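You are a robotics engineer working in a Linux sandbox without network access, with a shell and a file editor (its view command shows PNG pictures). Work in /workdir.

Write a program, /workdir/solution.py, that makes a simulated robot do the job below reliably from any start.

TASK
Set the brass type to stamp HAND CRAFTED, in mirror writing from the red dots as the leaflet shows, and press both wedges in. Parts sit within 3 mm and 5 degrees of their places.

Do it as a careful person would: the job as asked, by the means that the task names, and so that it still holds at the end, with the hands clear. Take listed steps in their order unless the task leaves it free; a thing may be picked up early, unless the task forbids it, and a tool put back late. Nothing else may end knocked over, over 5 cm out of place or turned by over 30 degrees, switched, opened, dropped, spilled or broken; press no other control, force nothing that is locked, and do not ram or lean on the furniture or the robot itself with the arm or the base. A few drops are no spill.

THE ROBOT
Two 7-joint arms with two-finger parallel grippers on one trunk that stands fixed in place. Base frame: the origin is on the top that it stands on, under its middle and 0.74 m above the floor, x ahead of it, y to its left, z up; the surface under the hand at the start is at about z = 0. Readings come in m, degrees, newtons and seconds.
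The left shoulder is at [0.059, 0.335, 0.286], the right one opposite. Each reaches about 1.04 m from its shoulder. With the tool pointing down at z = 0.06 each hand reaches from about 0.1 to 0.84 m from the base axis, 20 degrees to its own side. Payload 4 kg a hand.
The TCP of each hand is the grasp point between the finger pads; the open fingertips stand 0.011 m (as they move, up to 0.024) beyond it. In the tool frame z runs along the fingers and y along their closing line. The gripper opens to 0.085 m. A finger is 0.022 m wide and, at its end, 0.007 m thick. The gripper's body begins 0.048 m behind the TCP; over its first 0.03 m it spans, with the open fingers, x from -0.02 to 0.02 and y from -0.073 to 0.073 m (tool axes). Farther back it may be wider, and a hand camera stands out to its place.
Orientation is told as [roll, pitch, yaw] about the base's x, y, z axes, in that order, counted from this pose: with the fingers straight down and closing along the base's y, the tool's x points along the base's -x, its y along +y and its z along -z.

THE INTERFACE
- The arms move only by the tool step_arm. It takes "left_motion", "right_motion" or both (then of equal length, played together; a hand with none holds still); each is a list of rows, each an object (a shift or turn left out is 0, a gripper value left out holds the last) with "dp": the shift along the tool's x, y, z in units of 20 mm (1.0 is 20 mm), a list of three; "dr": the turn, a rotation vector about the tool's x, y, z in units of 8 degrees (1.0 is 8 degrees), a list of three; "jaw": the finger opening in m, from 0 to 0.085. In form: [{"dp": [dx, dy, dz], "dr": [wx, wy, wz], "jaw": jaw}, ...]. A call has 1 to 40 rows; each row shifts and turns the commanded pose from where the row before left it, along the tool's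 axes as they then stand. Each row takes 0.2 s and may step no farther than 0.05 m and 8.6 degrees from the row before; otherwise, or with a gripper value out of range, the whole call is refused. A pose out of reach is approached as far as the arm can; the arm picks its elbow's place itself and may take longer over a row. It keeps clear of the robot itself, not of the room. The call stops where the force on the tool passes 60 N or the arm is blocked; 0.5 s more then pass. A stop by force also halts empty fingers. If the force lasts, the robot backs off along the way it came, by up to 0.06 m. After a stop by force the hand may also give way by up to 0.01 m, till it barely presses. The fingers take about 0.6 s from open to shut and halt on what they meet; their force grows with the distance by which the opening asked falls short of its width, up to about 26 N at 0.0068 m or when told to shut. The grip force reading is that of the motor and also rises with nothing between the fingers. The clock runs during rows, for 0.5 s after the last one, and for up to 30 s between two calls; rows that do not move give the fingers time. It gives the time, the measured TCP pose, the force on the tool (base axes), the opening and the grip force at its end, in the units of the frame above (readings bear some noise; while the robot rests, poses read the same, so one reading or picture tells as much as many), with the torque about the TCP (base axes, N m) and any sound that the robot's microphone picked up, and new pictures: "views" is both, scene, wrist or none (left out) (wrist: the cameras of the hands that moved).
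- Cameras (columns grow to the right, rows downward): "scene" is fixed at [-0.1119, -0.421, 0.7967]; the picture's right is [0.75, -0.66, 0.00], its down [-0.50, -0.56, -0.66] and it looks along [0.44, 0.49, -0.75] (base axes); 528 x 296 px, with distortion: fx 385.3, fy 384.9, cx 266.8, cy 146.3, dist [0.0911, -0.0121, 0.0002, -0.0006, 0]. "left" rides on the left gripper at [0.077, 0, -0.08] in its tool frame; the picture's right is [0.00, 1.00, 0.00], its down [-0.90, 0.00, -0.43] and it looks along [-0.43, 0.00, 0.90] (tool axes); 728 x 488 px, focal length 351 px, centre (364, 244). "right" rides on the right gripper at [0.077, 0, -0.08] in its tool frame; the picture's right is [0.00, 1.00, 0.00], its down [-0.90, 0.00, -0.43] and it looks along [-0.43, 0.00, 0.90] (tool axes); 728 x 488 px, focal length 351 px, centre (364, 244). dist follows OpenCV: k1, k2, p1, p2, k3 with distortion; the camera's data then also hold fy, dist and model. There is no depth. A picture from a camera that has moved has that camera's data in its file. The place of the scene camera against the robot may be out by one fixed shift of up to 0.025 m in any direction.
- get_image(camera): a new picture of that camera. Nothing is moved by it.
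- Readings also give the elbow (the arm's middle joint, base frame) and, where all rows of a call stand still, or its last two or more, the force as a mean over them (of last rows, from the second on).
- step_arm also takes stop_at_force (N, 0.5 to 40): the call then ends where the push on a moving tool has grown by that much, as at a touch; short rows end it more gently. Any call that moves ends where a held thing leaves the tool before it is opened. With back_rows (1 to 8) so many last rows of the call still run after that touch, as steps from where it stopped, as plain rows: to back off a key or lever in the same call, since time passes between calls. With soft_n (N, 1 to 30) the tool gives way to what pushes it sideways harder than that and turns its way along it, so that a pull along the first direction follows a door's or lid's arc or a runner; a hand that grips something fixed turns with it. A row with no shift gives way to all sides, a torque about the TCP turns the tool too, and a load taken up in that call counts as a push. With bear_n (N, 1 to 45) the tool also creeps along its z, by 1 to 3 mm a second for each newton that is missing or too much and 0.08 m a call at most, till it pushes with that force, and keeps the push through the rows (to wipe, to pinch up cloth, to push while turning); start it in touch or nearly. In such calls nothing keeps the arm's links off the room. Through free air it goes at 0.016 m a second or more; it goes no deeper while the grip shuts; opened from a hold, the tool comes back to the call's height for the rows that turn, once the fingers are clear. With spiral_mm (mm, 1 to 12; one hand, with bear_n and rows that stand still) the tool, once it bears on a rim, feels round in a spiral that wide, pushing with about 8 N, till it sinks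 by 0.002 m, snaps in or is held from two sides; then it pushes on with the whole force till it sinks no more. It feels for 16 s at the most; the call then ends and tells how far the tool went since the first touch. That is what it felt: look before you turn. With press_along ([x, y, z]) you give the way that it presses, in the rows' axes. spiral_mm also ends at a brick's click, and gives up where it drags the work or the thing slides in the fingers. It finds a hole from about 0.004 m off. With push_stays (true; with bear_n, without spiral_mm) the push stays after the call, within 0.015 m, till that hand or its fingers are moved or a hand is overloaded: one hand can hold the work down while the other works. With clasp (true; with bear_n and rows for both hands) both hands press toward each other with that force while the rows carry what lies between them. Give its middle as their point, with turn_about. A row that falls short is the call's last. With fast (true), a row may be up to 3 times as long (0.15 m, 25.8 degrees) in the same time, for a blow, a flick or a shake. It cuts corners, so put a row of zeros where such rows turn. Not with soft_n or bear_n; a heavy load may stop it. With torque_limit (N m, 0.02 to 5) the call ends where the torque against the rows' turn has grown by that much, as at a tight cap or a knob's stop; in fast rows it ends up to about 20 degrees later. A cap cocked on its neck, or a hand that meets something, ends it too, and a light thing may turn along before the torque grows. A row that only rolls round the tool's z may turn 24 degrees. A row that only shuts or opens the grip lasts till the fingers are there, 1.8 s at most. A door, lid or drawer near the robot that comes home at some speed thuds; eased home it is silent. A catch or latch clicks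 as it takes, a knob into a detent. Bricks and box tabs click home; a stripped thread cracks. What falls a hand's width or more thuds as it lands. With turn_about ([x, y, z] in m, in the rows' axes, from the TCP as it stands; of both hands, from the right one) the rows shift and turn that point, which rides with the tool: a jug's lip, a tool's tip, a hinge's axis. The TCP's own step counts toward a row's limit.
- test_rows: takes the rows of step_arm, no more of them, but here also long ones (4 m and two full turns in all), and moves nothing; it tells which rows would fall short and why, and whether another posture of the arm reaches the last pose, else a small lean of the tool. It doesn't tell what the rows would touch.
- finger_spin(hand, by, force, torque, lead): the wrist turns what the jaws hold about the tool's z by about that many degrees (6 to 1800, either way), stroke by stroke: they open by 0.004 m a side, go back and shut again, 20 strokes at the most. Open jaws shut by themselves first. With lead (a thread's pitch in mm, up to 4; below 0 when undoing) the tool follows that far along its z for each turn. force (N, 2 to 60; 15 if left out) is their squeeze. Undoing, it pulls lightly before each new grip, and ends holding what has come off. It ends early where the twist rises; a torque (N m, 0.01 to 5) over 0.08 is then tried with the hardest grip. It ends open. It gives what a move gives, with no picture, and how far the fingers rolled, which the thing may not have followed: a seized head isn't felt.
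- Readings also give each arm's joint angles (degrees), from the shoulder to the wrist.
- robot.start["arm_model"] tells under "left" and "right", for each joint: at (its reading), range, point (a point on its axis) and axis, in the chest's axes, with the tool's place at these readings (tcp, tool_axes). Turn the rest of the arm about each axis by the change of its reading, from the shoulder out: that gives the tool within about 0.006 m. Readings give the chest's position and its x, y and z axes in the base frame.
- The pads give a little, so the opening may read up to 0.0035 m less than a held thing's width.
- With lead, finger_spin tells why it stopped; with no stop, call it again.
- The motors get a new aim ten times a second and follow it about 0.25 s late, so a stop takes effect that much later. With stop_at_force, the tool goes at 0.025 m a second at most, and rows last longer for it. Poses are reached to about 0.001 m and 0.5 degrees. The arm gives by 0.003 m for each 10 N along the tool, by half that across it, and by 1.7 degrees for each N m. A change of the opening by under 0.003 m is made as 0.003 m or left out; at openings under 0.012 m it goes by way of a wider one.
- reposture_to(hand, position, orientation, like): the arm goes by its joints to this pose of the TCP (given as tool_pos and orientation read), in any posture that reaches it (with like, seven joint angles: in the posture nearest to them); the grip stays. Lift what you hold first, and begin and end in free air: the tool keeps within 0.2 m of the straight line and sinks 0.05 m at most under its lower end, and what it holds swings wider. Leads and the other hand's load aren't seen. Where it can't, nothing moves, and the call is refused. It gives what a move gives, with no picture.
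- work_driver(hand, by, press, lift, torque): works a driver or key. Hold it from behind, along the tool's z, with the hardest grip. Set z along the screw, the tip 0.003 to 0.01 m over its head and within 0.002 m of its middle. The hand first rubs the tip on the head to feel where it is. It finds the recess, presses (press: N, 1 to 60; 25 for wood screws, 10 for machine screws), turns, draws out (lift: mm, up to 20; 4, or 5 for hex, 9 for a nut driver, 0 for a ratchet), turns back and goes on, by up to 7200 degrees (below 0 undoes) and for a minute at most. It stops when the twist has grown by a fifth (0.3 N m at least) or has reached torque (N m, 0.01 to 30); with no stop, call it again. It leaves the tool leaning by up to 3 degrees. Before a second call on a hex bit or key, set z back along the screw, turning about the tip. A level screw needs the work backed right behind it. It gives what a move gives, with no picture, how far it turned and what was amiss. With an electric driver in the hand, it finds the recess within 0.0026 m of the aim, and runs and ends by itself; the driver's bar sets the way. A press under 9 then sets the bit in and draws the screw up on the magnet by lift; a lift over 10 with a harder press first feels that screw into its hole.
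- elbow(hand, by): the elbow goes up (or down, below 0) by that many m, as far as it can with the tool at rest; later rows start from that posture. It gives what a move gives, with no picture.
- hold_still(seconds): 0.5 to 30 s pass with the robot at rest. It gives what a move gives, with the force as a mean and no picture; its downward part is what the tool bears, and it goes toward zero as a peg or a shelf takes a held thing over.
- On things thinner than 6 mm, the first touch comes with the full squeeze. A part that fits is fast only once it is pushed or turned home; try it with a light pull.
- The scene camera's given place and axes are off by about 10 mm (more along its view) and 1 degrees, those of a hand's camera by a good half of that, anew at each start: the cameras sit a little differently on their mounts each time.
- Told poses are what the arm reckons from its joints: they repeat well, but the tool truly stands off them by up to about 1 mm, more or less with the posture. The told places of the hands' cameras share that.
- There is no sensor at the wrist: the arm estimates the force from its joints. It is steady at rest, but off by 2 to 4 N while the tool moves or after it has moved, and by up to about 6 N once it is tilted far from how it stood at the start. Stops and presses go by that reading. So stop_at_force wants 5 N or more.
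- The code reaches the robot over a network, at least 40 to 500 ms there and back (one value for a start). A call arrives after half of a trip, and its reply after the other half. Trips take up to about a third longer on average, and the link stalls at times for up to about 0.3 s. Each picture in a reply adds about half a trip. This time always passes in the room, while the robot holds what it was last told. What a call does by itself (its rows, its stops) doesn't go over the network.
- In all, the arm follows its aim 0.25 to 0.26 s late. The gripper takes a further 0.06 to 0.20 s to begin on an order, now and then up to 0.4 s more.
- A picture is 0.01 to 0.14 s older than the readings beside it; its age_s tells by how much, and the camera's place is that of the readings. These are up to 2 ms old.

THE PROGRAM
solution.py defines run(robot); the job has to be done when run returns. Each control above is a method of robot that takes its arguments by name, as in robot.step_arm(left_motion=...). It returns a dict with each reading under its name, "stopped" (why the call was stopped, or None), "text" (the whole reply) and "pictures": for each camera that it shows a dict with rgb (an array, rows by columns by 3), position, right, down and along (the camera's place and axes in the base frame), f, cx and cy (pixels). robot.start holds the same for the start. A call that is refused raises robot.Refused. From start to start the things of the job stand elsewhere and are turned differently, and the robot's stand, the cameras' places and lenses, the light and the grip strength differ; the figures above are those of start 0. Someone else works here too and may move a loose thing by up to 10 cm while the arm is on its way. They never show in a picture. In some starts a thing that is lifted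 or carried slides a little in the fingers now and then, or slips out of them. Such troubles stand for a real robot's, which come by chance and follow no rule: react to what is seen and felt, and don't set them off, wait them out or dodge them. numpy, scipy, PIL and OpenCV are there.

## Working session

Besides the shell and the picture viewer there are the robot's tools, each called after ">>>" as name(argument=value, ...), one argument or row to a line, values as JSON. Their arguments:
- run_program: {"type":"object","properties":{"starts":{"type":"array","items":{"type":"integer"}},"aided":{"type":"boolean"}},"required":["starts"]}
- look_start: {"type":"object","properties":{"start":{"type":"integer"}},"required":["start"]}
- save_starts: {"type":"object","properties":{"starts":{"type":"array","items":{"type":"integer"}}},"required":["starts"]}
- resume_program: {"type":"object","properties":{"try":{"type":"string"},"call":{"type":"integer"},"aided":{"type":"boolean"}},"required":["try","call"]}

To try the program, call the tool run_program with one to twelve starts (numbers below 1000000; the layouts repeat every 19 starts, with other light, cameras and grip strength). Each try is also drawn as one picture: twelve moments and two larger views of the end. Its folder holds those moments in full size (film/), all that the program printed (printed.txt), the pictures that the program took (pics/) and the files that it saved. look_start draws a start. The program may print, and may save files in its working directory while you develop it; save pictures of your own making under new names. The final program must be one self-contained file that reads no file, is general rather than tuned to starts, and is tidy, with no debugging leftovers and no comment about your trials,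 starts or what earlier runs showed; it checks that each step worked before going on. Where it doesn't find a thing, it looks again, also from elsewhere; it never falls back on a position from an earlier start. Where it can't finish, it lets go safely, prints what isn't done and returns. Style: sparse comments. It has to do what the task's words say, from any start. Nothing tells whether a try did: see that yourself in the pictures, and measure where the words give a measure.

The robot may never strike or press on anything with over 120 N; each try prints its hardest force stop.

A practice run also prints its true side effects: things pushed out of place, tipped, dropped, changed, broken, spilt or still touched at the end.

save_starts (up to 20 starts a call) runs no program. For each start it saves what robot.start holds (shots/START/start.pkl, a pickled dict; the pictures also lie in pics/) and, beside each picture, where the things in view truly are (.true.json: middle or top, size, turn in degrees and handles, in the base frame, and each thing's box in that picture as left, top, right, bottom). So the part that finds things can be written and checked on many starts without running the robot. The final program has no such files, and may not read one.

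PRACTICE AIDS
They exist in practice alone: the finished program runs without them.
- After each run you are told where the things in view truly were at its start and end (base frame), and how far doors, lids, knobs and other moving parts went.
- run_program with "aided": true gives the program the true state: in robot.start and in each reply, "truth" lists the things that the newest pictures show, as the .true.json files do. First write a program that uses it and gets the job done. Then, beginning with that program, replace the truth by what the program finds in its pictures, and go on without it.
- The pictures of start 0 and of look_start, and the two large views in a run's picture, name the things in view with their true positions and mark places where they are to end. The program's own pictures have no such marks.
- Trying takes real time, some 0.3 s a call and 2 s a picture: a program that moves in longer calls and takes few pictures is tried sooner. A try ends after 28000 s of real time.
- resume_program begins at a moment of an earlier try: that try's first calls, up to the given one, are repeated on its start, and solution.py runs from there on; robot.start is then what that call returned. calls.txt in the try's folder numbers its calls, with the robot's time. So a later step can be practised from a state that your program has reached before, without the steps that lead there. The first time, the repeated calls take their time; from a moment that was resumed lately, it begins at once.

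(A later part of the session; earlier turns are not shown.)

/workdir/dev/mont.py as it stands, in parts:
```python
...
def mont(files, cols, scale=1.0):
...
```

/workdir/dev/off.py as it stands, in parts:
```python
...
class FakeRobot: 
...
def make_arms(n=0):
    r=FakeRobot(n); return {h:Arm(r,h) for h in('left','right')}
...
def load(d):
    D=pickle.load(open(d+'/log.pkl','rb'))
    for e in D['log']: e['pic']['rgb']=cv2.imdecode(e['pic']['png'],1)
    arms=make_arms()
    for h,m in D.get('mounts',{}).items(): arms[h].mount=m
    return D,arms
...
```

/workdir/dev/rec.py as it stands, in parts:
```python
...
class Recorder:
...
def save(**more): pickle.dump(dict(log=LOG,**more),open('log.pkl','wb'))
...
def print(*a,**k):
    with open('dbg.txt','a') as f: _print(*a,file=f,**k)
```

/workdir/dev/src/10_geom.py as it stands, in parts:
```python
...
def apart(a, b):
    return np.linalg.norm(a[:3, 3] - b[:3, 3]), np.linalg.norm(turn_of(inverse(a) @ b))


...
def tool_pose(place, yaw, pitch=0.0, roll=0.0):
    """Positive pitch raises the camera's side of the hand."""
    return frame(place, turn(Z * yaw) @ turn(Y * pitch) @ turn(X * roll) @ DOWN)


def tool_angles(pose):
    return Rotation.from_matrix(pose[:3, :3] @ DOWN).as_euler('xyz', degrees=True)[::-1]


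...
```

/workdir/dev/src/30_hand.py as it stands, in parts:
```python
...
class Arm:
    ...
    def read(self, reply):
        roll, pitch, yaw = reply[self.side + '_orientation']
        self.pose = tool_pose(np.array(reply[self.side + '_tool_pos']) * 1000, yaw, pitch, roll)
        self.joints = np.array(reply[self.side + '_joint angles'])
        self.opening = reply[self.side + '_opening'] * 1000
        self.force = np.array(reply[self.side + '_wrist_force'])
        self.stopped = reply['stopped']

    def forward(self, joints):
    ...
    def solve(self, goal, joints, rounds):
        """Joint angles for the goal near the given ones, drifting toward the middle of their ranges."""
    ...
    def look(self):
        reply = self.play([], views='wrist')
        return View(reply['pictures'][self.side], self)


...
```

```bash
cd /workdir; cat dev/x_collect.py dev/rec.py dev/off.py dev/build.py dev/mont.py; ls runs/007_start13 runs/007_start13/* | head -60
```

```text
def go(arm,goal,**kw):
    best=None
    for lw in (False,True):
        path=arm.arc(arm.aim,goal,lw); q=arm.joints; worst=0
        for p in path:
            q,_,m=arm.solve(p,q,3); worst=max(worst,m)
        cost=worst+(5 if lw else 0)+max(0,abs(q[6])-150)
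        if best is None or cost<best[0]: best=(cost,path,q,worst)
        if cost<3: break
    if best[3]>8: return False
    arm.play(best[1],**kw)
    d=apart(arm.pose,goal)
    if d[0]>3 or arm.stopped : print(arm.side,'goal',goal[:3,3],tool_angles(goal),'miss',np.array(d),arm.stopped,arm.joints,best[2])
    if d[0]>5: arm.aim=arm.pose
    return True
def run(robot):
    robot=Recorder(robot)
    arms=[Arm(robot,'left'),Arm(robot,'right')]
    for a in arms: go(a,tool_pose((330,a.sign*340,220),a.sign*90),jaw=85)
    H=None; mounts={}
    for a in arms:
        robot.tag='find'
        for y in (70,-30,170):
            if H is not None: break
            go(a,tool_pose((330,y*a.sign,190),a.sign*90)); H=find_holder(a.look())
        print('holder',H[:3,3],turn_of(H))
        robot.tag='calib'; S=[]
        for yaw,side,ahead,z in ((90,50,45,125),(175,0,45,125),(90,-50,20,95),(15,0,35,110)):
            p=tool_pose((H[0,3],H[1,3],z),a.sign*yaw); p=p@frame((-ahead,side,0))
            go(a,p); v=a.look(); f=find_holder(v)
            if f is None: f,sh=fit_edges(holder_tracer(v,v.fingers),H,(8,8,6,1,1,3),(16,10,6,4,3,2)); print('nodots',sh)
            S.append((v.tool,v.to_camera@f))
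        a.mount,H,err=calibrate(S,H); mounts[a.side]=a.mount
        print(a.side,a.mount[:3,3],turn_of(a.mount@inverse(CAMERA_MOUNT)),H[:3,3],turn_of(H),'err %.2f'%err)
        robot.tag='survey'
        for dy in (20,125,230,335):
            go(a,tool_pose((max(H[0,3]-50,260+(dy>100)*30),H[1,3]+a.sign*dy,165),a.sign*90)); a.look()
        if abs(H[0,3]-280)<10:
            robot.tag='mast'; go(a,tool_pose((190,a.sign*60,150),a.sign*20)); a.look()
        things=[t for t in robot.last['truth'] if 'leaflet' not in t['name'] and 'holder' not in t['name']]
        rng=np.random.default_rng(int(robot.start['left_tool_pos'][0]*1e4))
        k=0
        for t in things:
            c=np.array(t['centre'])*1000
            if (c[1]>H[1,3])!=(a.sign>0): continue
            odd=t['tilt']!=0
            if not odd and c[2]>20 and rng.random()<0.6: continue
            for yaw in ((70,150) if odd else (rng.uniform(60,140),)):
                robot.tag='close'
                p=tool_pose((c[0],c[1],c[2]+70),a.sign*yaw)@frame((-10,0,0))
                if np.hypot(*p[:2,3])<170 : continue
                if go(a,shifted(p,Z*(105-p[2,3])),jaw=40):
                    a.slide(p); a.look(); a.slide(shifted(p,Z*(105-p[2,3])))
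        go(a,tool_pose((330,a.sign*340,220),a.sign*90),jaw=85)
    save(mounts=mounts,holder=H)
import pickle
LOG=[]
class Recorder:
    def __init__(s,robot): s.r=robot; s.start=robot.start; s.Refused=robot.Refused; s.tag=''; s.last=robot.start
    def __getattr__(s,name):
        def call(**kw):
            r=getattr(s.r,name)(**kw)
            if 'left_tool_pos' in r: s.last=r
            for c,pic in r.get('pictures',{}).items():
                if c!='scene' and 'left_tool_pos' in r:
                    pic=dict(pic); pic['png']=cv2.imencode('.png',pic.pop('rgb'))[1]
                    LOG.append(dict(hand=c,tag=s.tag,read={k:v for k,v in r.items() if k not in('pictures','text','truth')},pic=pic,truth=r.get('truth')))
            return r
        return call
def save(**more): pickle.dump(dict(log=LOG,**more),open('log.pkl','wb'))
np.set_printoptions(suppress=True,linewidth=200,precision=1)

_print=print
def print(*a,**k):
    with open('dbg.txt','a') as f: _print(*a,file=f,**k)
# offline helpers
import sys,pickle,glob,time,types,json
sys.path.insert(0,'/workdir/dev')
from build import source
from mont import mont
exec(compile(source(),'sol','exec'))
np.set_printoptions(suppress=True,linewidth=220,precision=2)
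class FakeRobot: 
    def __init__(s,n=0): s.start=pickle.load(open(f'/workdir/shots/{n%19}/start.pkl','rb'))
def make_arms(n=0):
    r=FakeRobot(n); return {h:Arm(r,h) for h in('left','right')}
def view_of(e,arms):
    a=arms[e['hand']]; a.read(e['read']); return View(e['pic'],a)
def big(view,k=3,gain=None):
    im=view.rgb[...,::-1]; g=gain or 200/np.percentile(im,90)
    return cv2.resize(np.clip(im*g,0,255).astype(np.uint8),None,fx=k,fy=k,interpolation=cv2.INTER_CUBIC)
def draw(im,view,segs,k=3,col=(0,255,0)):
    for a,b in view.project(segs): cv2.line(im,tuple(((a+.5)*k*16-8).astype(int).tolist()),tuple(((b+.5)*k*16-8).astype(int).tolist()),col,1,cv2.LINE_AA,4)
def load(d):
    D=pickle.load(open(d+'/log.pkl','rb'))
    for e in D['log']: e['pic']['rgb']=cv2.imdecode(e['pic']['png'],1)
    arms=make_arms()
    for h,m in D.get('mounts',{}).items(): arms[h].mount=m
    return D,arms
def last_run(): return sorted(glob.glob('/workdir/runs/*'))[-1]
import sys,glob
def source(): return '\n'.join(open(f).read() for f in sorted(glob.glob('/workdir/dev/src/*.py')))
if __name__=='__main__':
    s=source()
    for f in sys.argv[1:]: s+='\n\n'+open(f).read()
    open('/workdir/solution.py','w').write(s.rstrip('\n')+'\n')
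import sys, cv2, numpy as np
def mont(files, cols, scale=1.0):
    ims=[cv2.imread(f) if isinstance(f,str) else f for f in files]
    ims=[cv2.resize(i,None,fx=scale,fy=scale,interpolation=cv2.INTER_AREA if scale<1 else cv2.INTER_CUBIC) for i in ims]
    h=max(i.shape[0] for i in ims); w=max(i.shape[1] for i in ims)
    rows=(len(ims)+cols-1)//cols
    out=np.zeros((rows*h,cols*w,3),np.uint8)
    for k,i in enumerate(ims):
        r,c=divmod(k,cols); out[r*h:r*h+i.shape[0],c*w:c*w+i.shape[1]]=i
    return out
if __name__=='__main__':
    cv2.imwrite(sys.argv[1],mont(sys.argv[4:],int(sys.argv[2]),float(sys.argv[3])))
runs/007_start13/calls.txt
runs/007_start13/dbg.txt
runs/007_start13/film.png
runs/007_start13/printed.txt
runs/007_start13/solution.py

runs/007_start13:
calls.txt
dbg.txt
film
film.png
pics
printed.txt
solution.py

runs/007_start13/film:
00_0s.png
01_0s.png
02_6s.png
03_6s.png
04_6s.png
05_6s.png
06_12s.png
07_12s.png
08_12s.png
09_12s.png
10_17s.png
11_17s.png

runs/007_start13/pics:
000_left.json
000_left.png
000_right.json
000_right.png
000_scene.json
000_scene.png
005_left.json
005_left.png
008_left.json
008_left.png
010_left.json
010_left.png
```

View /workdir/runs/007_start13/film.png

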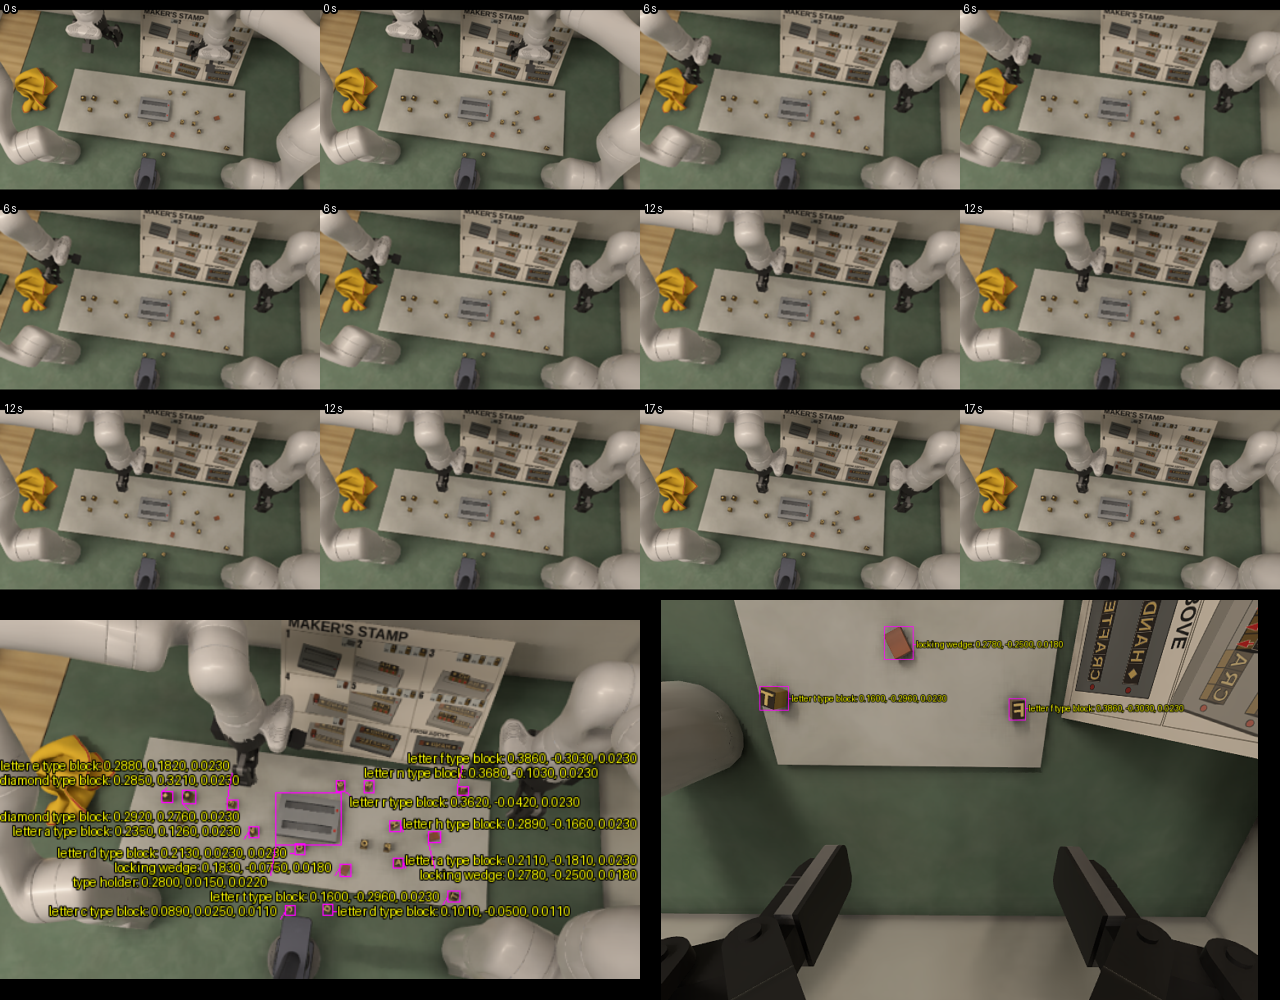

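```bash
cd /workdir; cat runs/007_start13/calls.txt | cut -c1-300; cat runs/007_start13/dbg.txt; cat runs/007_start13/printed.txt; python3 dev/mont.py dev/m.png 3 0.7 runs/007_start13/pics/0{05,08,10}_left.png runs/007_start2/pics/0{05,08,10}_left.png; ls runs/007_start2/pics; grep -l rack shots/*/pics/*.json | head
```

```text
1 3.2 s step_arm
2 6.5 s step_arm
3 11.2 s step_arm
4 12.0 s step_arm
5 14.1 s step_arm
6 14.9 s step_arm
7 16.0 s step_arm
8 16.8 s step_arm
left goal [330.  70. 190.] [90.  0.  0.] miss [48.5  1. ] stopped in row 9 (left hand): the arm was blocked (upper arm on something outside); the commanded pose is now the measured one [-14.   35.2 -76.  111.1  37.9  64.8  13.6] [ 12.8  22.3 -41.1 108.7  17.7  55.4  28. ]
left goal [330. -30. 190.] [90.  0.  0.] miss [145.    1.5] stopped in row 2 (left hand): the arm was blocked (upper arm on something outside); the commanded pose is now the measured one [-13.9  35.2 -76.1 111.1  37.6  64.7  14. ] [ 25.6  32.3 -42.3  94.9  23.9  62.2  15.2]
left goal [330. 170. 190.] [90.  0.  0.] miss [56.9  2.1] stopped in row 2 (left hand): the arm was blocked (upper arm on something outside); the commanded pose is now the measured one [-14.   35.2 -76.3 111.4  37.6  64.6  14.3] [-21.9  22.9 -67.8 118.4  26.   55.4  30.4]
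Traceback (most recent call last):
  File "solution.py", line 459, in run
    print('holder',H[:3,3],turn_of(H))
                   ~^^^^^^
TypeError: 'NoneType' object is not subscriptable
000_left.json
000_left.png
000_right.json
000_right.png
000_scene.json
000_scene.png
005_left.json
005_left.png
008_left.json
008_left.png
010_left.json
010_left.png
```

View /workdir/dev/m.png

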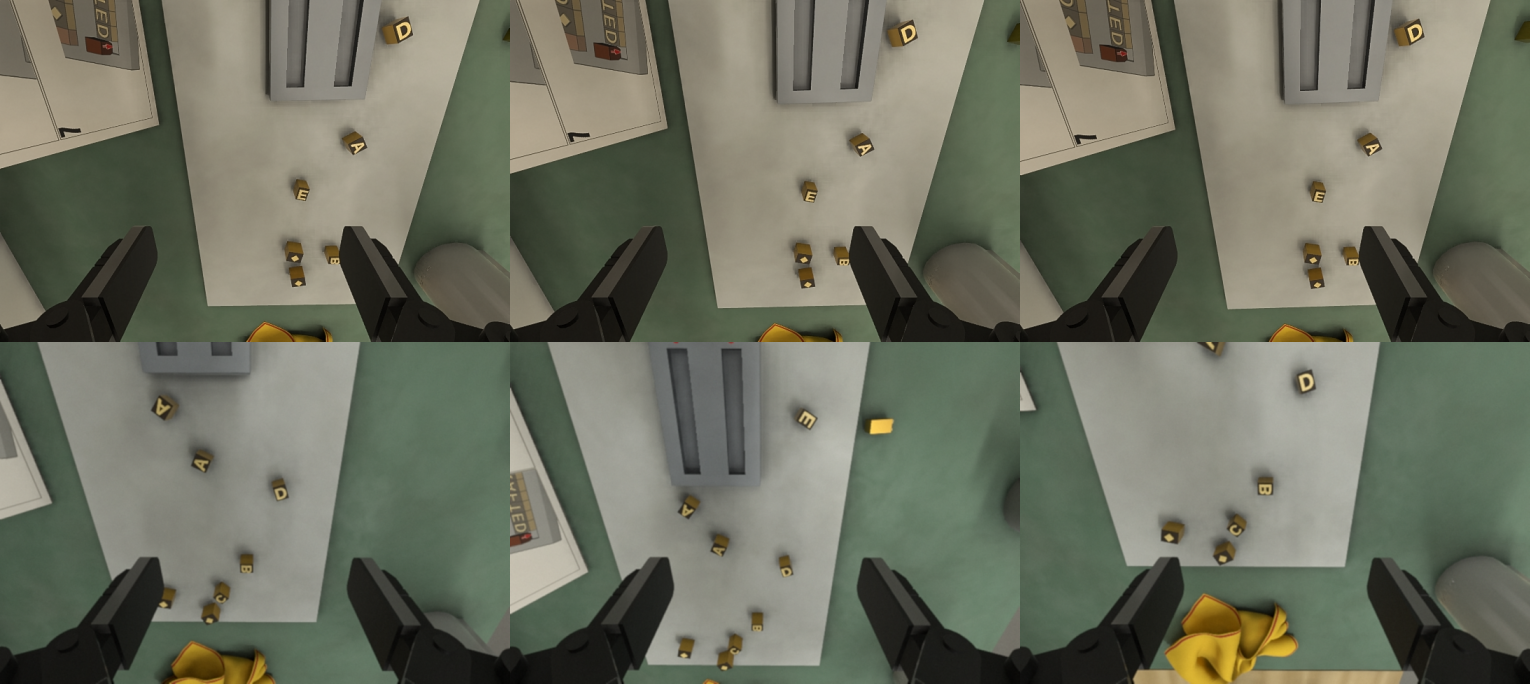

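```bash
cd /workdir; cat runs/007_start2/dbg.txt; for s in 0 1 3 5 6 9 12 17; do echo == $s; grep goal runs/007_start$s/dbg.txt | cut -c1-260; done; python3 dev/mont.py dev/m2.png 4 0.62 shots/{0,1,2,3,4,5,6,7,8,9,10,11,12,13,14,15,16,17,18}/pics/000_scene.png
```

```text
== 0
== 1
== 3
left goal [334.3  84.2  95. ] [90.  0.  0.] miss [21.2 13.7] stopped in row 11 (left hand): the arm was blocked (upper arm on something outside); the commanded pose is now the measured one [ 14.6  31.2 -41.  118.7  31.3  40.8   0.5] [ 22.4  29.5 -26.1 117.7  2
left goal [318.1  73.3 110. ] [15.  0.  0.] miss [ 3.7 61.6] stopped in row 5 (left hand): the arm was blocked (upper arm on something outside); the commanded pose is now the measured one [ 10.9  32.8 -48.3 118.5  36.9  43.4  21. ] [ 13.4  31.7 -43.3 117.2  31
== 5
== 6
== 9
== 12
== 17
left goal [330. 340. 220.] [90.  0.  0.] miss [20.9  0.1] None [ -67.4   43.4 -108.4  118.6   41.3   81.    34.8] [-33.7   2.7 -32.3 122.    1.8  55.7  90.5]cat: runs/007_start2/dbg.txt: No such file or directory
```

View /workdir/dev/m2.png

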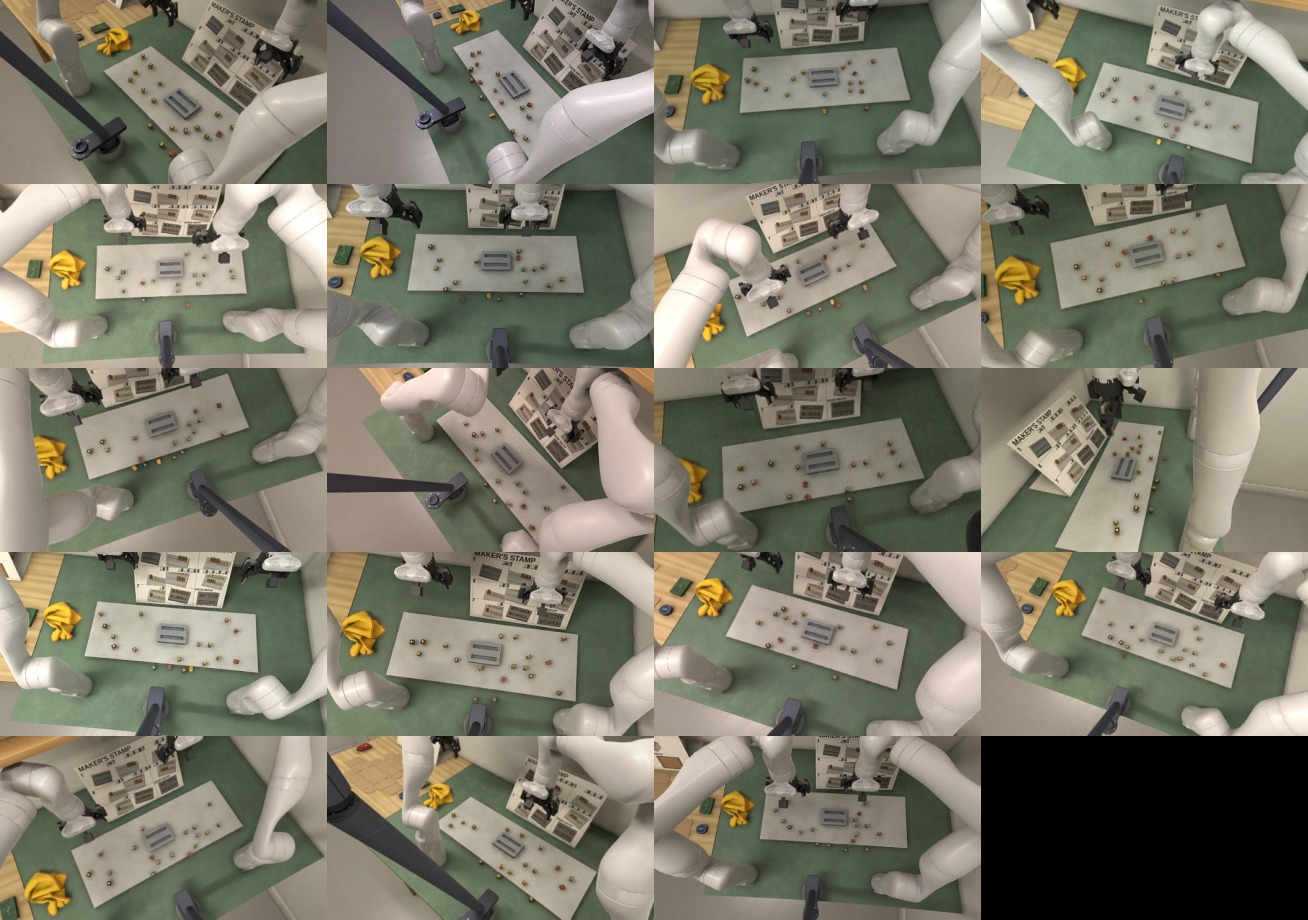

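```bash
cd /workdir; cat > dev/t2.py <<'E'
exec(open('/workdir/dev/off.py').read())
arms=make_arms(0); a=arms['left']
print(a.limits.T); print(a.pivots); print(a.axes); print(a.zero)
for q in ([-14,35.2,-76,111.1,37.9,64.8,13.6],[14.6,31.2,-41,118.7,31.3,40.8,0.5],[10.9,32.8,-48.3,118.5,36.9,43.4,21],[-67.4,43.4,-108.4,118.6,41.3,81,34.8],[-6.0, 16.1, -34.6, 98.6, 9.8, 68.3, 148.8]):
    p,pv,ax=a.forward(np.array(q,float)); print(q,'tcp',p[:3,3],'elbow',pv[3],'wrist',pv[5])
for n in range(19):
    s=FakeRobot(n).start
    print(n,np.array(s['left_elbow'])*1000,np.array(s['right_elbow'])*1000,np.array(s['left_tool_pos'])*1000,np.array(s['right_tool_pos'])*1000,np.array(s['left_joint angles']), s['chest position'])
E
python3 dev/t2.py; python3 -c "
import json,glob
names=set()
for f in glob.glob('/workdir/shots/*/pics/*.true.json'):
    d=json.load(open(f))
    for t in (d if isinstance(d,list) else d.get('things',[])): names.add(t['name'])
print(names)"
```

```text
[[-175. -126. -175.    2. -175. -117. -175.]
 [ 175.  126.  175.  145.  175.  117.  175.]]
[[ 59.87 330.02 157.7 ]
 [ 59.27 335.32 286.  ]
 [116.56 347.85 488.2 ]
 [171.56 348.37 691.3 ]
 [334.4  242.43 615.3 ]
 [418.52 191.37 576.2 ]
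 [418.42 191.27 408.8 ]]
[[ 0.    0.   -1.  ]
 [-0.1   0.99  0.  ]
 [ 0.28  0.03  0.96]
 [ 0.46  0.88 -0.16]
 [ 0.79 -0.48 -0.37]
 [ 0.52  0.86  0.  ]
 [ 0.    0.   -1.  ]]
[ -6.    16.08 -34.64  98.63   9.78  68.33 148.83]
[-14, 35.2, -76, 111.1, 37.9, 64.8, 13.6] tcp [343.76 116.01 194.13] elbow [287.73 397.48 633.4 ] wrist [345.03 116.83 503.62]
[14.6, 31.2, -41, 118.7, 31.3, 40.8, 0.5] tcp [316.07  77.3  103.83] elbow [269.04 282.81 648.07] wrist [315.35  78.77 413.32]
[10.9, 32.8, -48.3, 118.5, 36.9, 43.4, 21] tcp [314.76  72.09 109.78] elbow [281.13 295.17 642.26] wrist [309.3   75.3  419.21]
[-67.4, 43.4, -108.4, 118.6, 41.3, 81, 34.8] tcp [330.21 340.4  241.1 ] elbow [156.41 598.14 595.89] wrist [330.63 340.3  550.6 ]
[-6.0, 16.1, -34.6, 98.6, 9.8, 68.3, 148.8] tcp [418.92 191.53 266.7 ] elbow [171.71 348.38 691.26] wrist [418.8  191.56 576.2 ]
0 [171.9 348.  691.2] [ 298.1 -427.   619.1] [418.5 191.4 266.6] [ 531. -230.  232.] [ -6.   16.1 -34.6  98.6   9.8  68.3 148.8] [-0.0, 0.0, 0.286]
1 [185.8 335.1 687. ] [ 279.9 -376.1  641.9] [430.3 163.2 276.8] [ 510.2 -186.7  232. ] [  0.5  17.9 -31.5  93.8   9.8  71.  145.9] [0.0, 0.0, 0.2858]
2 [192.9 337.  685. ] [ 264.  -410.   645.3] [429.2 165.3 259.1] [ 499.9 -213.6  265.7] [ -0.4  18.9 -32.6  96.2  10.9  68.  145.1] [0.0001, 0.0001, 0.2858]
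3 [165.  447.2 676.1] [ 183.  -197.1  665.8] [420.3 623.6 312.9] [375.   29.1 254.3] [ -46.1   22.2  -10.3   78.     3.9   80.2 -144. ] [-0.0001, -0.0, 0.2858]
4 [218.  331.9 676.2] [  69.  -332.1  706.9] [439.9 133.  267.3] [ 335.8 -169.   362.7] [  1.6  22.6 -36.7  90.8  14.   71.4 139.3] [-0.0, 0.0001, 0.2857]
5 [ 38.1 358.  705.1] [ 155.  -279.   692.9] [344.8 304.  353.6] [370.4 -61.2 314.2] [ 41.8  -5.3  33.5 102.2   2.9  82.3 171.2] [-0.0, 0.0001, 0.2857]
6 [ 69.1 453.1 687.9] [ 143.9 -293.1  697.1] [292.3 236.7 330.5] [367.  -80.6 325.3] [ 90.6 -17.7  51.4 110.6  13.9  80.9 137.1] [0.0, -0.0, 0.2857]
7 [195.9 467.  660.1] [ 351.2 -463.1  560. ] [452.2 301.8 270. ] [ 430.3 -162.3  300.1] [-42.3  28.1 -68.8  96.2  27.1  74.5 148.2] [-0.0001, -0.0, 0.2858]
8 [ 39.2 356.  705.2] [ 163.9 -252.9  685.8] [346.4 302.5 355.9] [374.8 -32.7 300.6] [ 39.9  -4.9  31.7 101.5   2.6  82.6 171.3] [0.0, 0.0, 0.2857]
9 [153.   34.8 571. ] [ 235. -316.  668.] [398.2 228.7 302.1] [ 444.3 -118.2  232.4] [-109.4  -46.5  -70.1   98.5  -43.7   98.1 -140.7] [-0.0, 0.0, 0.2859]
10 [161.  364.9 693. ] [ 228.2 -327.   671.8] [409.6 208.7 269.3] [ 440.1 -134.1  232.2] [-15.3  15.3 -43.2 100.6  11.3  68.4 149. ] [0.0001, -0.0001, 0.2857]
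11 [106.  329.  704.2] [ 109.9 -322.9  704. ] [350.8 134.2 362.1] [ 353.2 -128.5  358.4] [  8.6   6.7 -28.5  90.1   3.2  84.  142.7] [-0.0, 0.0001, 0.2859]
12 [283.  380.9 639.1] [ 224.1 -539.   612.1] [510.6 186.2 232.1] [ 443.7 -314.1  289.2] [-10.9  33.6 -47.   85.9  25.3  71.5 140.5] [-0.0001, 0.0001, 0.2859]
13 [338.7 499.9 550.9] [ 219.  -347.   675.2] [414.3 199.2 296.6] [ 431.9 -157.5  232.7] [ -28.9   51.7 -105.9   95.2   49.9   99.1  104.8] [-0.0, 0.0001, 0.2857]
14 [238.9 417.1 657.1] [ 236.1 -280.   664.9] [481.3 253.  232.1] [453.9 -71.8 263.1] [-23.6  28.8 -50.9  94.6  23.9  68.1 147. ] [-0.0, 0.0001, 0.2859]
15 [224.  303.1 671.9] [ 240.  -517.   616.9] [450.4  93.6 300. ] [ 458.4 -291.5  287.1] [ 11.5  23.8 -29.9  81.1  11.9  78.3 138.3] [0.0001, -0.0001, 0.2858]
16 [188.8 353.  686.2] [ 331.9 -477.   572.1] [424.8 176.6 264. ] [ 499.8 -214.8  307.2] [ -7.   18.7 -39.4  96.9  12.7  68.8 144.3] [-0.0001, -0.0001, 0.2857]
17 [231.1 398.  664. ] [ 182.1 -195.8  666. ] [450.1 602.5 259.5] [374.5  36.  267.2] [ -19.8   25.6   23.4   83.9  -10.4   72.6 -135.7] [0.0001, 0.0001, 0.2859]
18 [134.2 305.9 698.9] [ 202.2 -356.9  680.8] [364.   96.1 345.5] [ 429.8 -162.8  272.5] [ 22.   10.9 -19.1  87.8   3.6  81.8 138.8] [-0.0, 0.0, 0.2858]
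{'letter t type block', 'letter n type block', 'letter f type block', 'letter d type block', 'letter c type block', 'letter o type block', 'letter h type block', 'type leaflet', 'locking wedge', 'letter b type block', 'letter e type block', 'letter a type block', 'type holder', 'diamond type block', 'letter r type block', 'letter p type block'}
```

```bash
cd /workdir; python3 dev/mont.py dev/m.png 2 1.35 shots/{0,9,16,17}/pics/000_scene.png
```

```text
(no output)
```

View /workdir/dev/m.png

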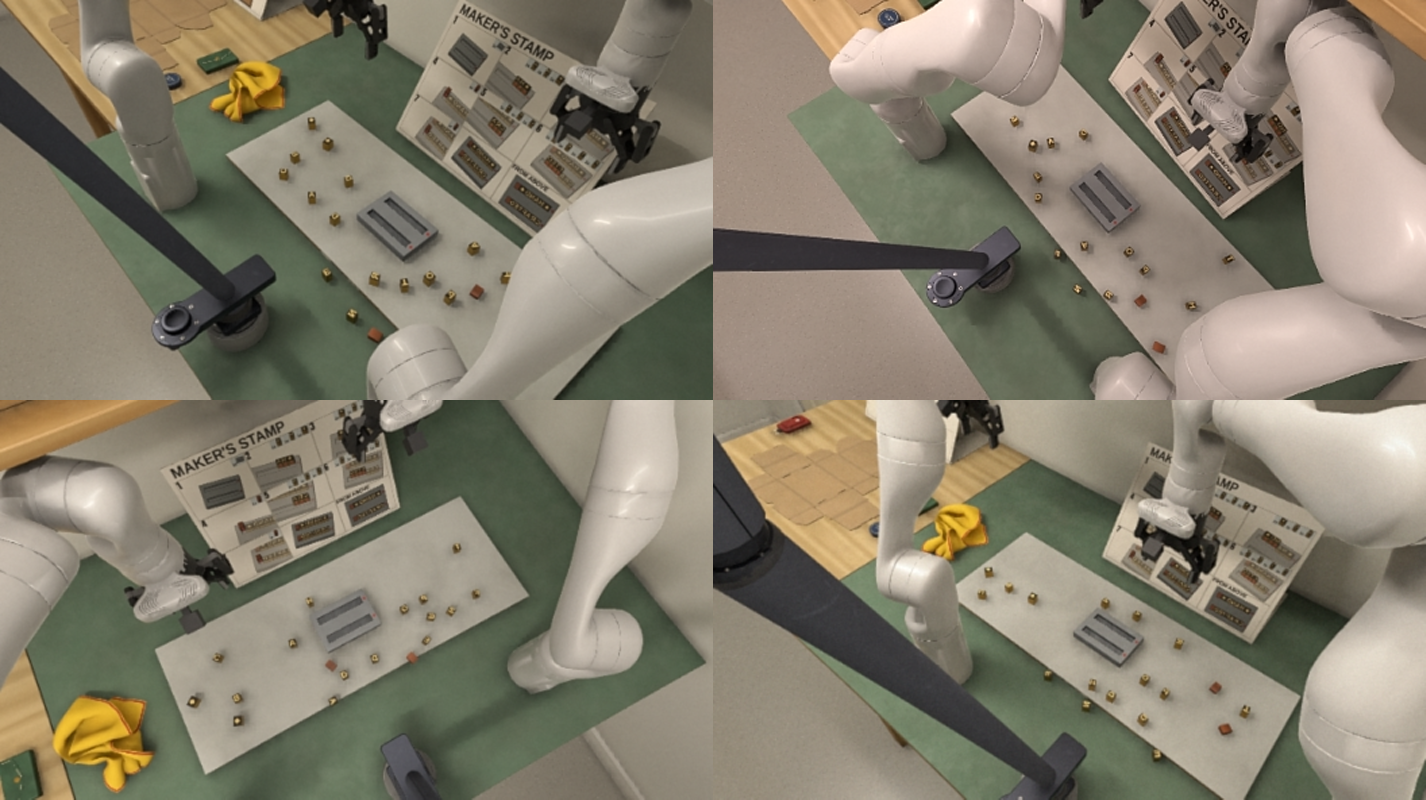

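```bash
cd /workdir; cat > dev/x_rack.py <<'E'
def best_q(arm,goal,xmax=200):
    rng=np.random.default_rng(0); best=None
    for k in range(60):
        q0=rng.uniform(arm.limits[:,0],arm.limits[:,1]); q0[1]=abs(q0[1])*0.6; q0[0]*=0.5
        q,pv,m=arm.solve(goal,q0,2)
        for _ in range(10): q,pv,m=arm.solve(goal,q,2)
        if m>1: continue
        c=max(0,pv[3][0]-xmax)+max(0,350-pv[3][2])+max(0,abs(pv[3][1])-420)*2+0.1*np.abs(q-arm.joints).max()
        if best is None or c<best[0]: best=(c,q,pv[3])
    return best
def repost(robot,arm,goal):
    b=best_q(arm,goal)
    if b is None: print('none',goal[:3,3]); return
    yaw,pitch,roll=tool_angles(goal)
    try:
        r=robot.reposture_to(hand=arm.side,position=(goal[:3,3]/1000).tolist(),orientation=[roll,pitch,yaw],like=b[1].tolist())
    except robot.Refused as e:
        print('refused',e); return
    arm.read(r); arm.aim=goal
    print(arm.side,'t',r['time'],'want',b[1],b[2],'got',arm.joints,np.array(r[arm.side+'_elbow'])*1000,np.array(apart(arm.pose,goal)),r['stopped'])
def run(robot):
    robot=Recorder(robot)
    L,R=Arm(robot,'left'),Arm(robot,'right')
    for a,b in ((R,L),(L,R)):
        s=a.sign
        repost(robot,b,tool_pose((330,-s*380,200),-s*90))
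        for p,yaw,pitch in (((330,-s*40,330),-s*85,-85),((330,-s*60,380),-s*85,-115),((220,-s*90,380),-s*95,-115),((420,s*20,400),-s*55,-115)):
            repost(robot,a,tool_pose(p,yaw,pitch)); a.look()
    save()
E
python3 dev/build.py dev/rec.py dev/x_rack.py
```

```text
(no output)
```

>>> run_program(
  starts=[0],
  aided=true,
)

```text
start 0: the program ran to its end; ended at 36 s after 16 calls; force stops 0; side effects: none; picture: runs/008_start0/film.png
truly, at the start (base frame, m): diamond type block middle [0.368, 0.219, 0.023], turned 14.0 degrees; letter h type block middle [0.402, -0.299, 0.023], turned 125.0 degrees; letter a type block middle [0.249, 0.121, 0.023], turned -37.0 degrees; letter n type block middle [0.147, -0.12, 0.011], turned 15.0 degrees; letter d type block middle [0.331, 0.107, 0.023], turned -108.0 degrees; diamond type block middle [0.382, 0.294, 0.023], turned 57.0 degrees; letter c type block middle [0.244, 0.208, 0.023], turned -143.0 degrees; letter r type block middle [0.218, -0.097, 0.023], turned 29.0 degrees; letter a type block middle [0.397, -0.166, 0.023], turned 79.0 degrees; letter f type block middle [0.393, -0.243, 0.023], turned -130.0 degrees; letter t type block middle [0.248, -0.139, 0.023], turned 146.0 degrees; letter e type block middle [0.165, -0.03, 0.011], turned 175.0 degrees; letter d type block middle [0.249, 0.05, 0.023], turned -86.0 degrees; locking wedge middle [0.335, -0.227, 0.018], turned -170.0 degrees; locking wedge middle [0.155, -0.169, 0.006], turned -73.0 degrees; type leaflet middle [0.616, -0.04, 0.133], turned -92.0 degrees
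truly, at the end (base frame, m): diamond type block middle [0.368, 0.219, 0.023], turned 14.0 degrees; letter h type block middle [0.402, -0.299, 0.023], turned 125.0 degrees; letter a type block middle [0.249, 0.121, 0.023], turned -37.0 degrees; letter n type block middle [0.147, -0.12, 0.011], turned 15.0 degrees; letter d type block middle [0.331, 0.107, 0.023], turned -108.0 degrees; diamond type block middle [0.382, 0.294, 0.023], turned 57.0 degrees; letter c type block middle [0.244, 0.208, 0.023], turned -143.0 degrees; letter r type block middle [0.218, -0.097, 0.023], turned 29.0 degrees; letter t type block middle [0.248, -0.139, 0.023], turned 146.0 degrees; letter e type block middle [0.165, -0.03, 0.011], turned 175.0 degrees; letter d type block middle [0.249, 0.05, 0.023], turned -86.0 degrees; locking wedge middle [0.155, -0.169, 0.006], turned -73.0 degrees; type holder middle [0.33, -0.035, 0.022], turned -90.0 degrees; type board middle [0.33, -0.035, 0.006], turned -90.0 degrees; type leaflet middle [0.616, -0.04, 0.133], turned -92.0 degrees; letter b type block middle [0.29, 0.232, 0.023], turned -90.0 degrees
```

```bash
cd /workdir; cat runs/008_start0/dbg.txt; python3 dev/mont.py dev/m.png 3 0.7 $(ls runs/008_start0/pics/*.png | grep -v 000_); ls runs/008_start0/pics/*.png
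```

```text
left t 3.5 want [ -7.9   3.9   3.  124.7  -0.3  51.4 101.1] [ 87.7 339.4 705.8] got [-14.2   4.   -3.5 124.7   0.3  51.2 100.6] [ 87.1 342.2 705.8] [0.9 0.1] None
right t 12.7 want [  59.3   40.    65.1  143.3 -105.8  117.   -23. ] [208.3 -98.1 604.5] got [  57.    37.6   60.6  143.  -105.6  113.5  -21.8] [ 209.1 -116.   616.1] [0.7 0.2] None
refused it found no way there; nothing moved
refused it found no way there; nothing moved
none [420. -20. 400.]
right t 24.3 want [-37.    5.3 -28.  123.9   3.2  51.4  97.1] [  85.1 -356.4  705.3] got [-33.8   4.8 -24.2 124.2   2.4  51.3  98. ] [  83.9 -352.9  704.8] [0.6 0.3] None
left t 31.6 want [  59.4   40.    65.1  143.3 -105.8  117.   -23.1] [207.9  98.1 604.5] got [  57.2   37.8   60.8  143.3 -105.9  113.6  -21.7] [209.1 114.  615.2] [0.5 0.2] None
refused it found no way there; nothing moved
refused it found no way there; nothing moved
none [420.  20. 400.]
runs/008_start0/pics/000_left.png
runs/008_start0/pics/000_right.png
runs/008_start0/pics/000_scene.png
runs/008_start0/pics/004_right.png
runs/008_start0/pics/006_right.png
runs/008_start0/pics/008_right.png
runs/008_start0/pics/009_right.png
runs/008_start0/pics/014_left.png
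runs/008_start0/pics/016_left.png
runs/008_start0/pics/018_left.png
runs/008_start0/pics/019_left.png
```

View /workdir/dev/m.png

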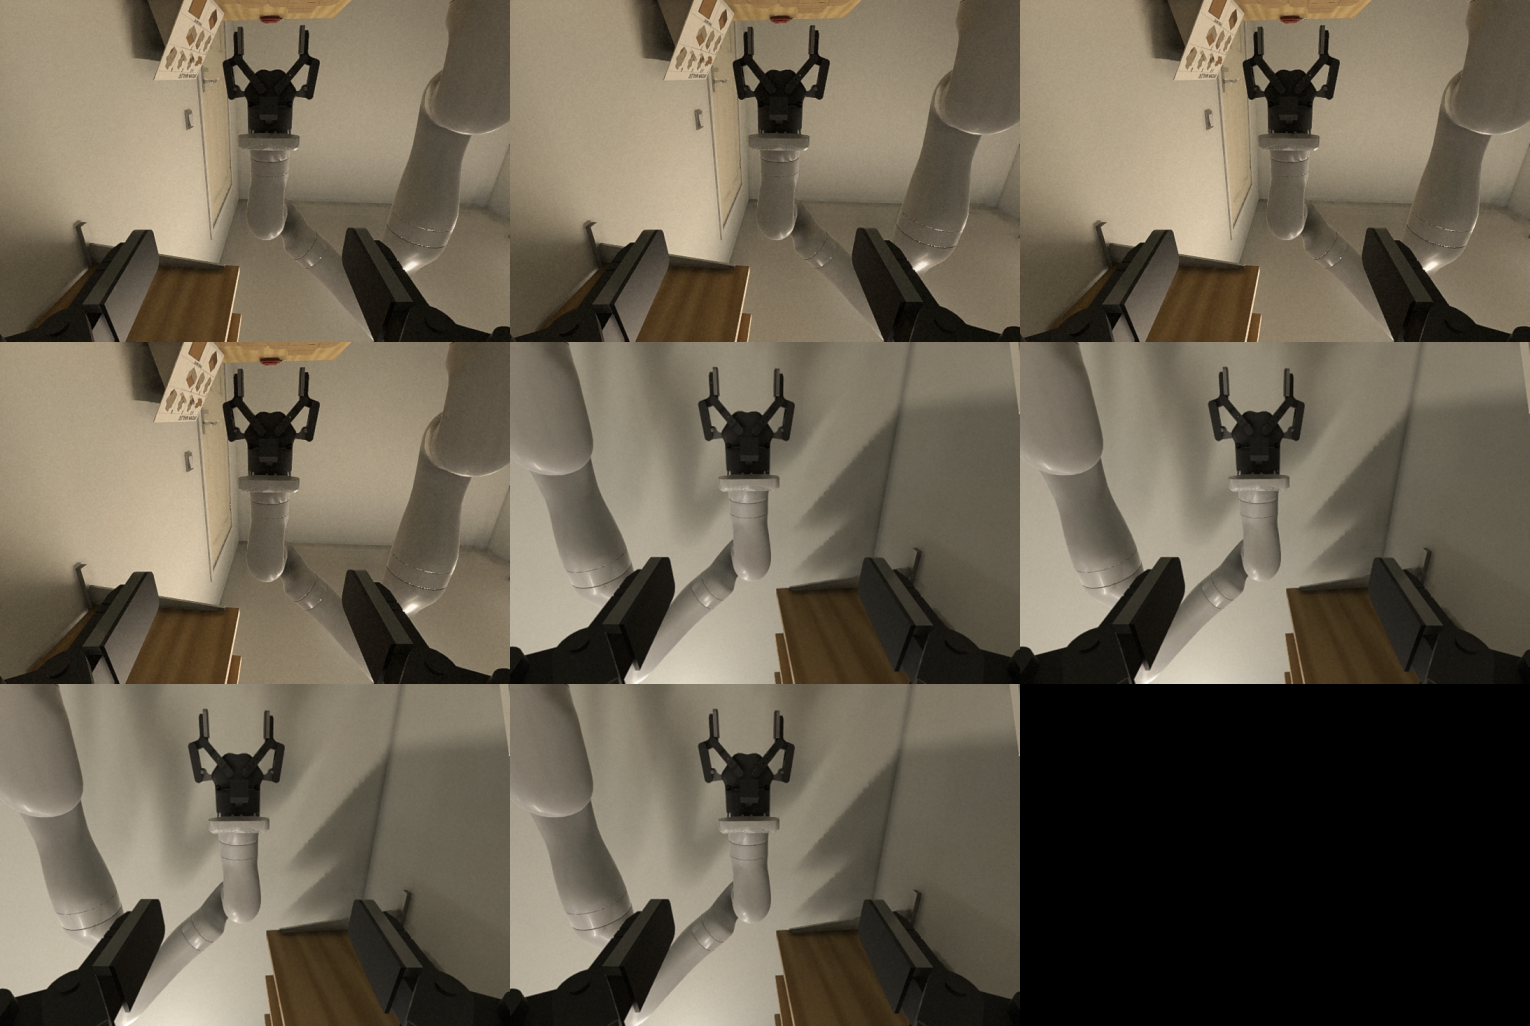

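```bash
cd /workdir; python3 - <<'E'
import cv2,numpy as np,sys
sys.path.insert(0,'dev')
from mont import mont
a=cv2.imread('runs/008_start0/pics/004_right.png')[288:488,60:400]; b=cv2.imread('runs/008_start0/pics/014_left.png')[288:488,330:670]
c=cv2.imread('shots/16/pics/000_scene.png')[0:100,0:170]; d=cv2.imread('shots/9/pics/000_scene.png')[0:100,358:528]
f=lambda i,k: cv2.resize(np.clip(i*1.5,0,255).astype(np.uint8),None,fx=k,fy=k,interpolation=cv2.INTER_CUBIC)
cv2.imwrite('dev/m.png',mont([f(a,2),f(b,2),f(c,4),f(d,4)],2))
E
```

```text
(no output)
```

View /workdir/dev/m.png

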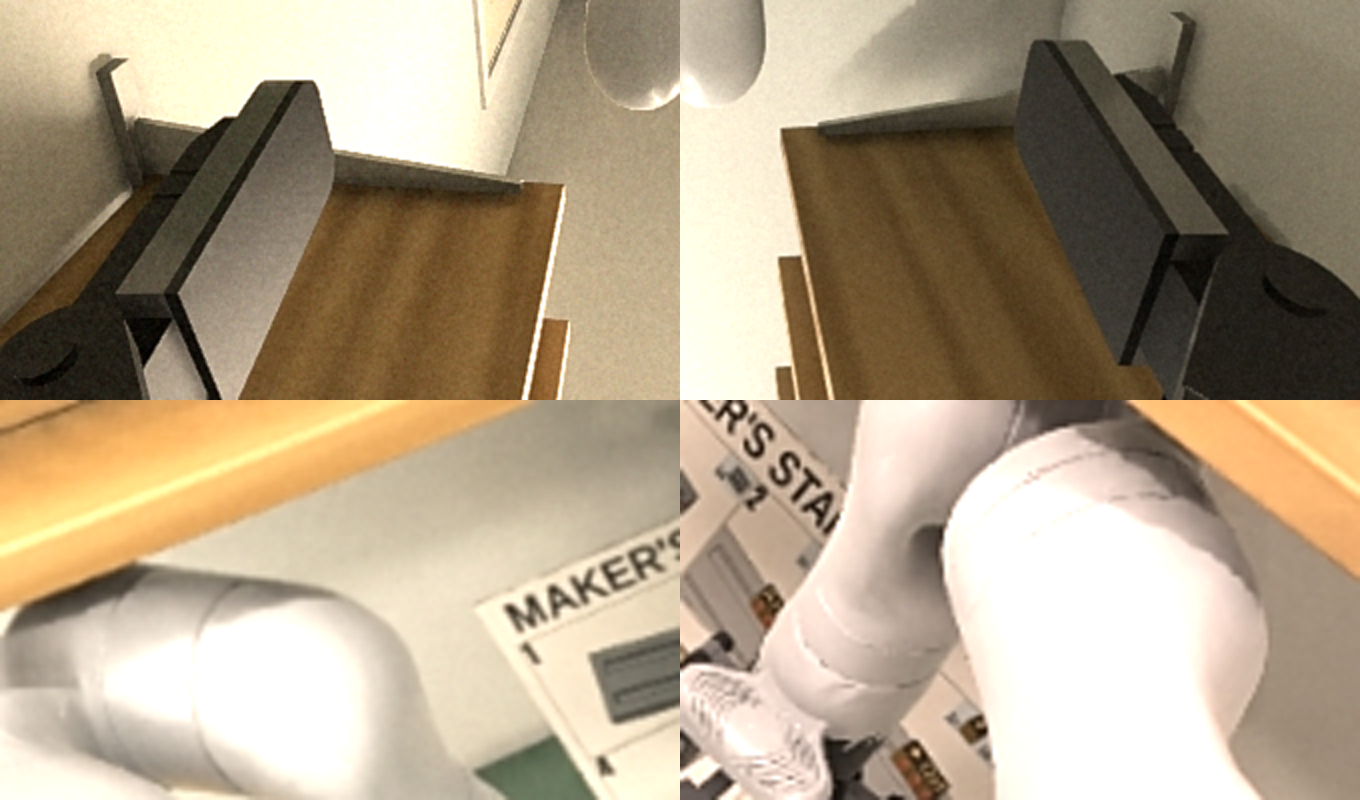

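```bash
cd /workdir; cat > dev/t2.py <<'E'
exec(open('/workdir/dev/off.py').read())
def rays(f,px):
    c=json.load(open(f)); px=np.array(px,float)
    K=np.array([[c.get('fx',c.get('f')),0,c['cx']],[0,c.get('fy',c.get('f')),c['cy']],[0,0,1]])
    u=cv2.undistortPoints(px[:,None],K,np.array(c.get('dist',[0,0,0,0,0]),float))[:,0]
    return np.array(c['position'])*1000, u[:,:1]*np.array(c['right'])+u[:,1:]*np.array(c['down'])+np.array(c['along'])
def holder(n):
    for f in glob.glob(f'shots/{n}/pics/*.true.json'):
        d=json.load(open(f)); d=d if isinstance(d,list) else d['things']
        for t in d:
            if 'holder' in t['name']: return np.array(t.get('centre',t.get('middle')))*1000
A=[];B=[]
for f,px,n in (('runs/008_start0/pics/004_right.json',[(60+561/2,288+186/2),(60+522/2,288+398/2)],0),('runs/008_start0/pics/014_left.json',[(330+(783-680)/2,288+130/2),(330+(837-680)/2,288+398/2)],0),
   ('shots/16/pics/000_scene.json',[(0,208/4),(505/4,0)],16),('shots/9/pics/000_scene.json',[(358+(1128-680)/4,0),(527,187/4)],9)):
    o,r=rays(f,px); h=holder(n); print(n,h,o,r[:,0]/r[:,2])
    for d in r: A.append([1,-d[0]/d[2]]); B.append(o[0]-(h[0] if h is not None else 330)-o[2]*d[0]/d[2])
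x=np.linalg.lstsq(np.array(A),np.array(B),rcond=None)[0]; print('edge x rel holder, z',x,np.array(A)@x-B)
for f,px in (('runs/008_start0/pics/004_right.json',[(60+561/2,288+186/2),(60+135/2,288+185/2)]),('runs/008_start0/pics/014_left.json',[(330+(783-680)/2,288+130/2),(330+(1165-680)/2,288+125/2)])):
    o,r=rays(f,px); print(o+r*((x[1]-o[2])/r[:,2:]))
for n in range(19): print(n,holder(n),end='; ')
E
python3 dev/t2.py
```

```text
0 None [321.6 -45.6 260.5] [0.18 0.17]
0 None [323.3  46.  259.8] [0.19 0.19]
16 None [ 81.8  56.5 984.4] [-0.95 -0.96]
9 None [  16.6 -225.3  957. ] [-1.1  -1.09]
edge x rel holder, z [ 62.45 633.06] [  3.93   5.71  -3.2   -1.06 -21.95 -26.1   19.66  23.02]
[[388.52 365.89 633.06]
 [702.49 340.71 633.06]]
[[ 395.65 -432.54  633.06]
 [ 714.8  -408.98  633.06]]
0 None; 1 [330.  15.  22.]; 2 None; 3 None; 4 None; 5 None; 6 None; 7 None; 8 None; 9 None; 10 None; 11 None; 12 None; 13 None; 14 None; 15 None; 16 None; 17 None; 18 [380. -85.  22.]; 
```

```bash
cd /workdir; python3 - <<'E'
import re
s=open('dev/t2.py').read()
s=s.replace("if 'holder' in t['name']: return np.array(t.get('centre',t.get('middle')))*1000","if 'leaflet' in t['name']: return np.array(t.get('centre',t.get('middle')))*1000-(286,-5,0)")
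open('dev/t2.py','w').write(s)
E
python3 dev/t2.py
```

```text
0 [330. -35. 133.] [321.6 -45.6 260.5] [0.18 0.17]
0 [330. -35. 133.] [323.3  46.  259.8] [0.19 0.19]
16 None [ 81.8  56.5 984.4] [-0.95 -0.96]
9 [276. -25. 133.] [  16.6 -225.3  957. ] [-1.1  -1.09]
edge x rel holder, z [ 65.54 657.87] [ 2.56  4.46 -4.92 -2.64  4.62  0.77 -3.98 -0.87]
[[392.98 393.29 657.87]
 [727.85 366.43 657.87]]
[[ 400.46 -464.35  657.87]
 [ 740.83 -439.22  657.87]]
0 [330. -35. 133.]; 1 [335.  12. 133.]; 2 None; 3 [273.  31. 133.]; 4 None; 5 None; 6 None; 7 [308. -57. 133.]; 8 None; 9 [276. -25. 133.]; 10 [283.  17. 133.]; 11 None; 12 [301. -46. 133.]; 13 [ 251. -100.  133.]; 14 None; 15 None; 16 None; 17 None; 18 None; 
```

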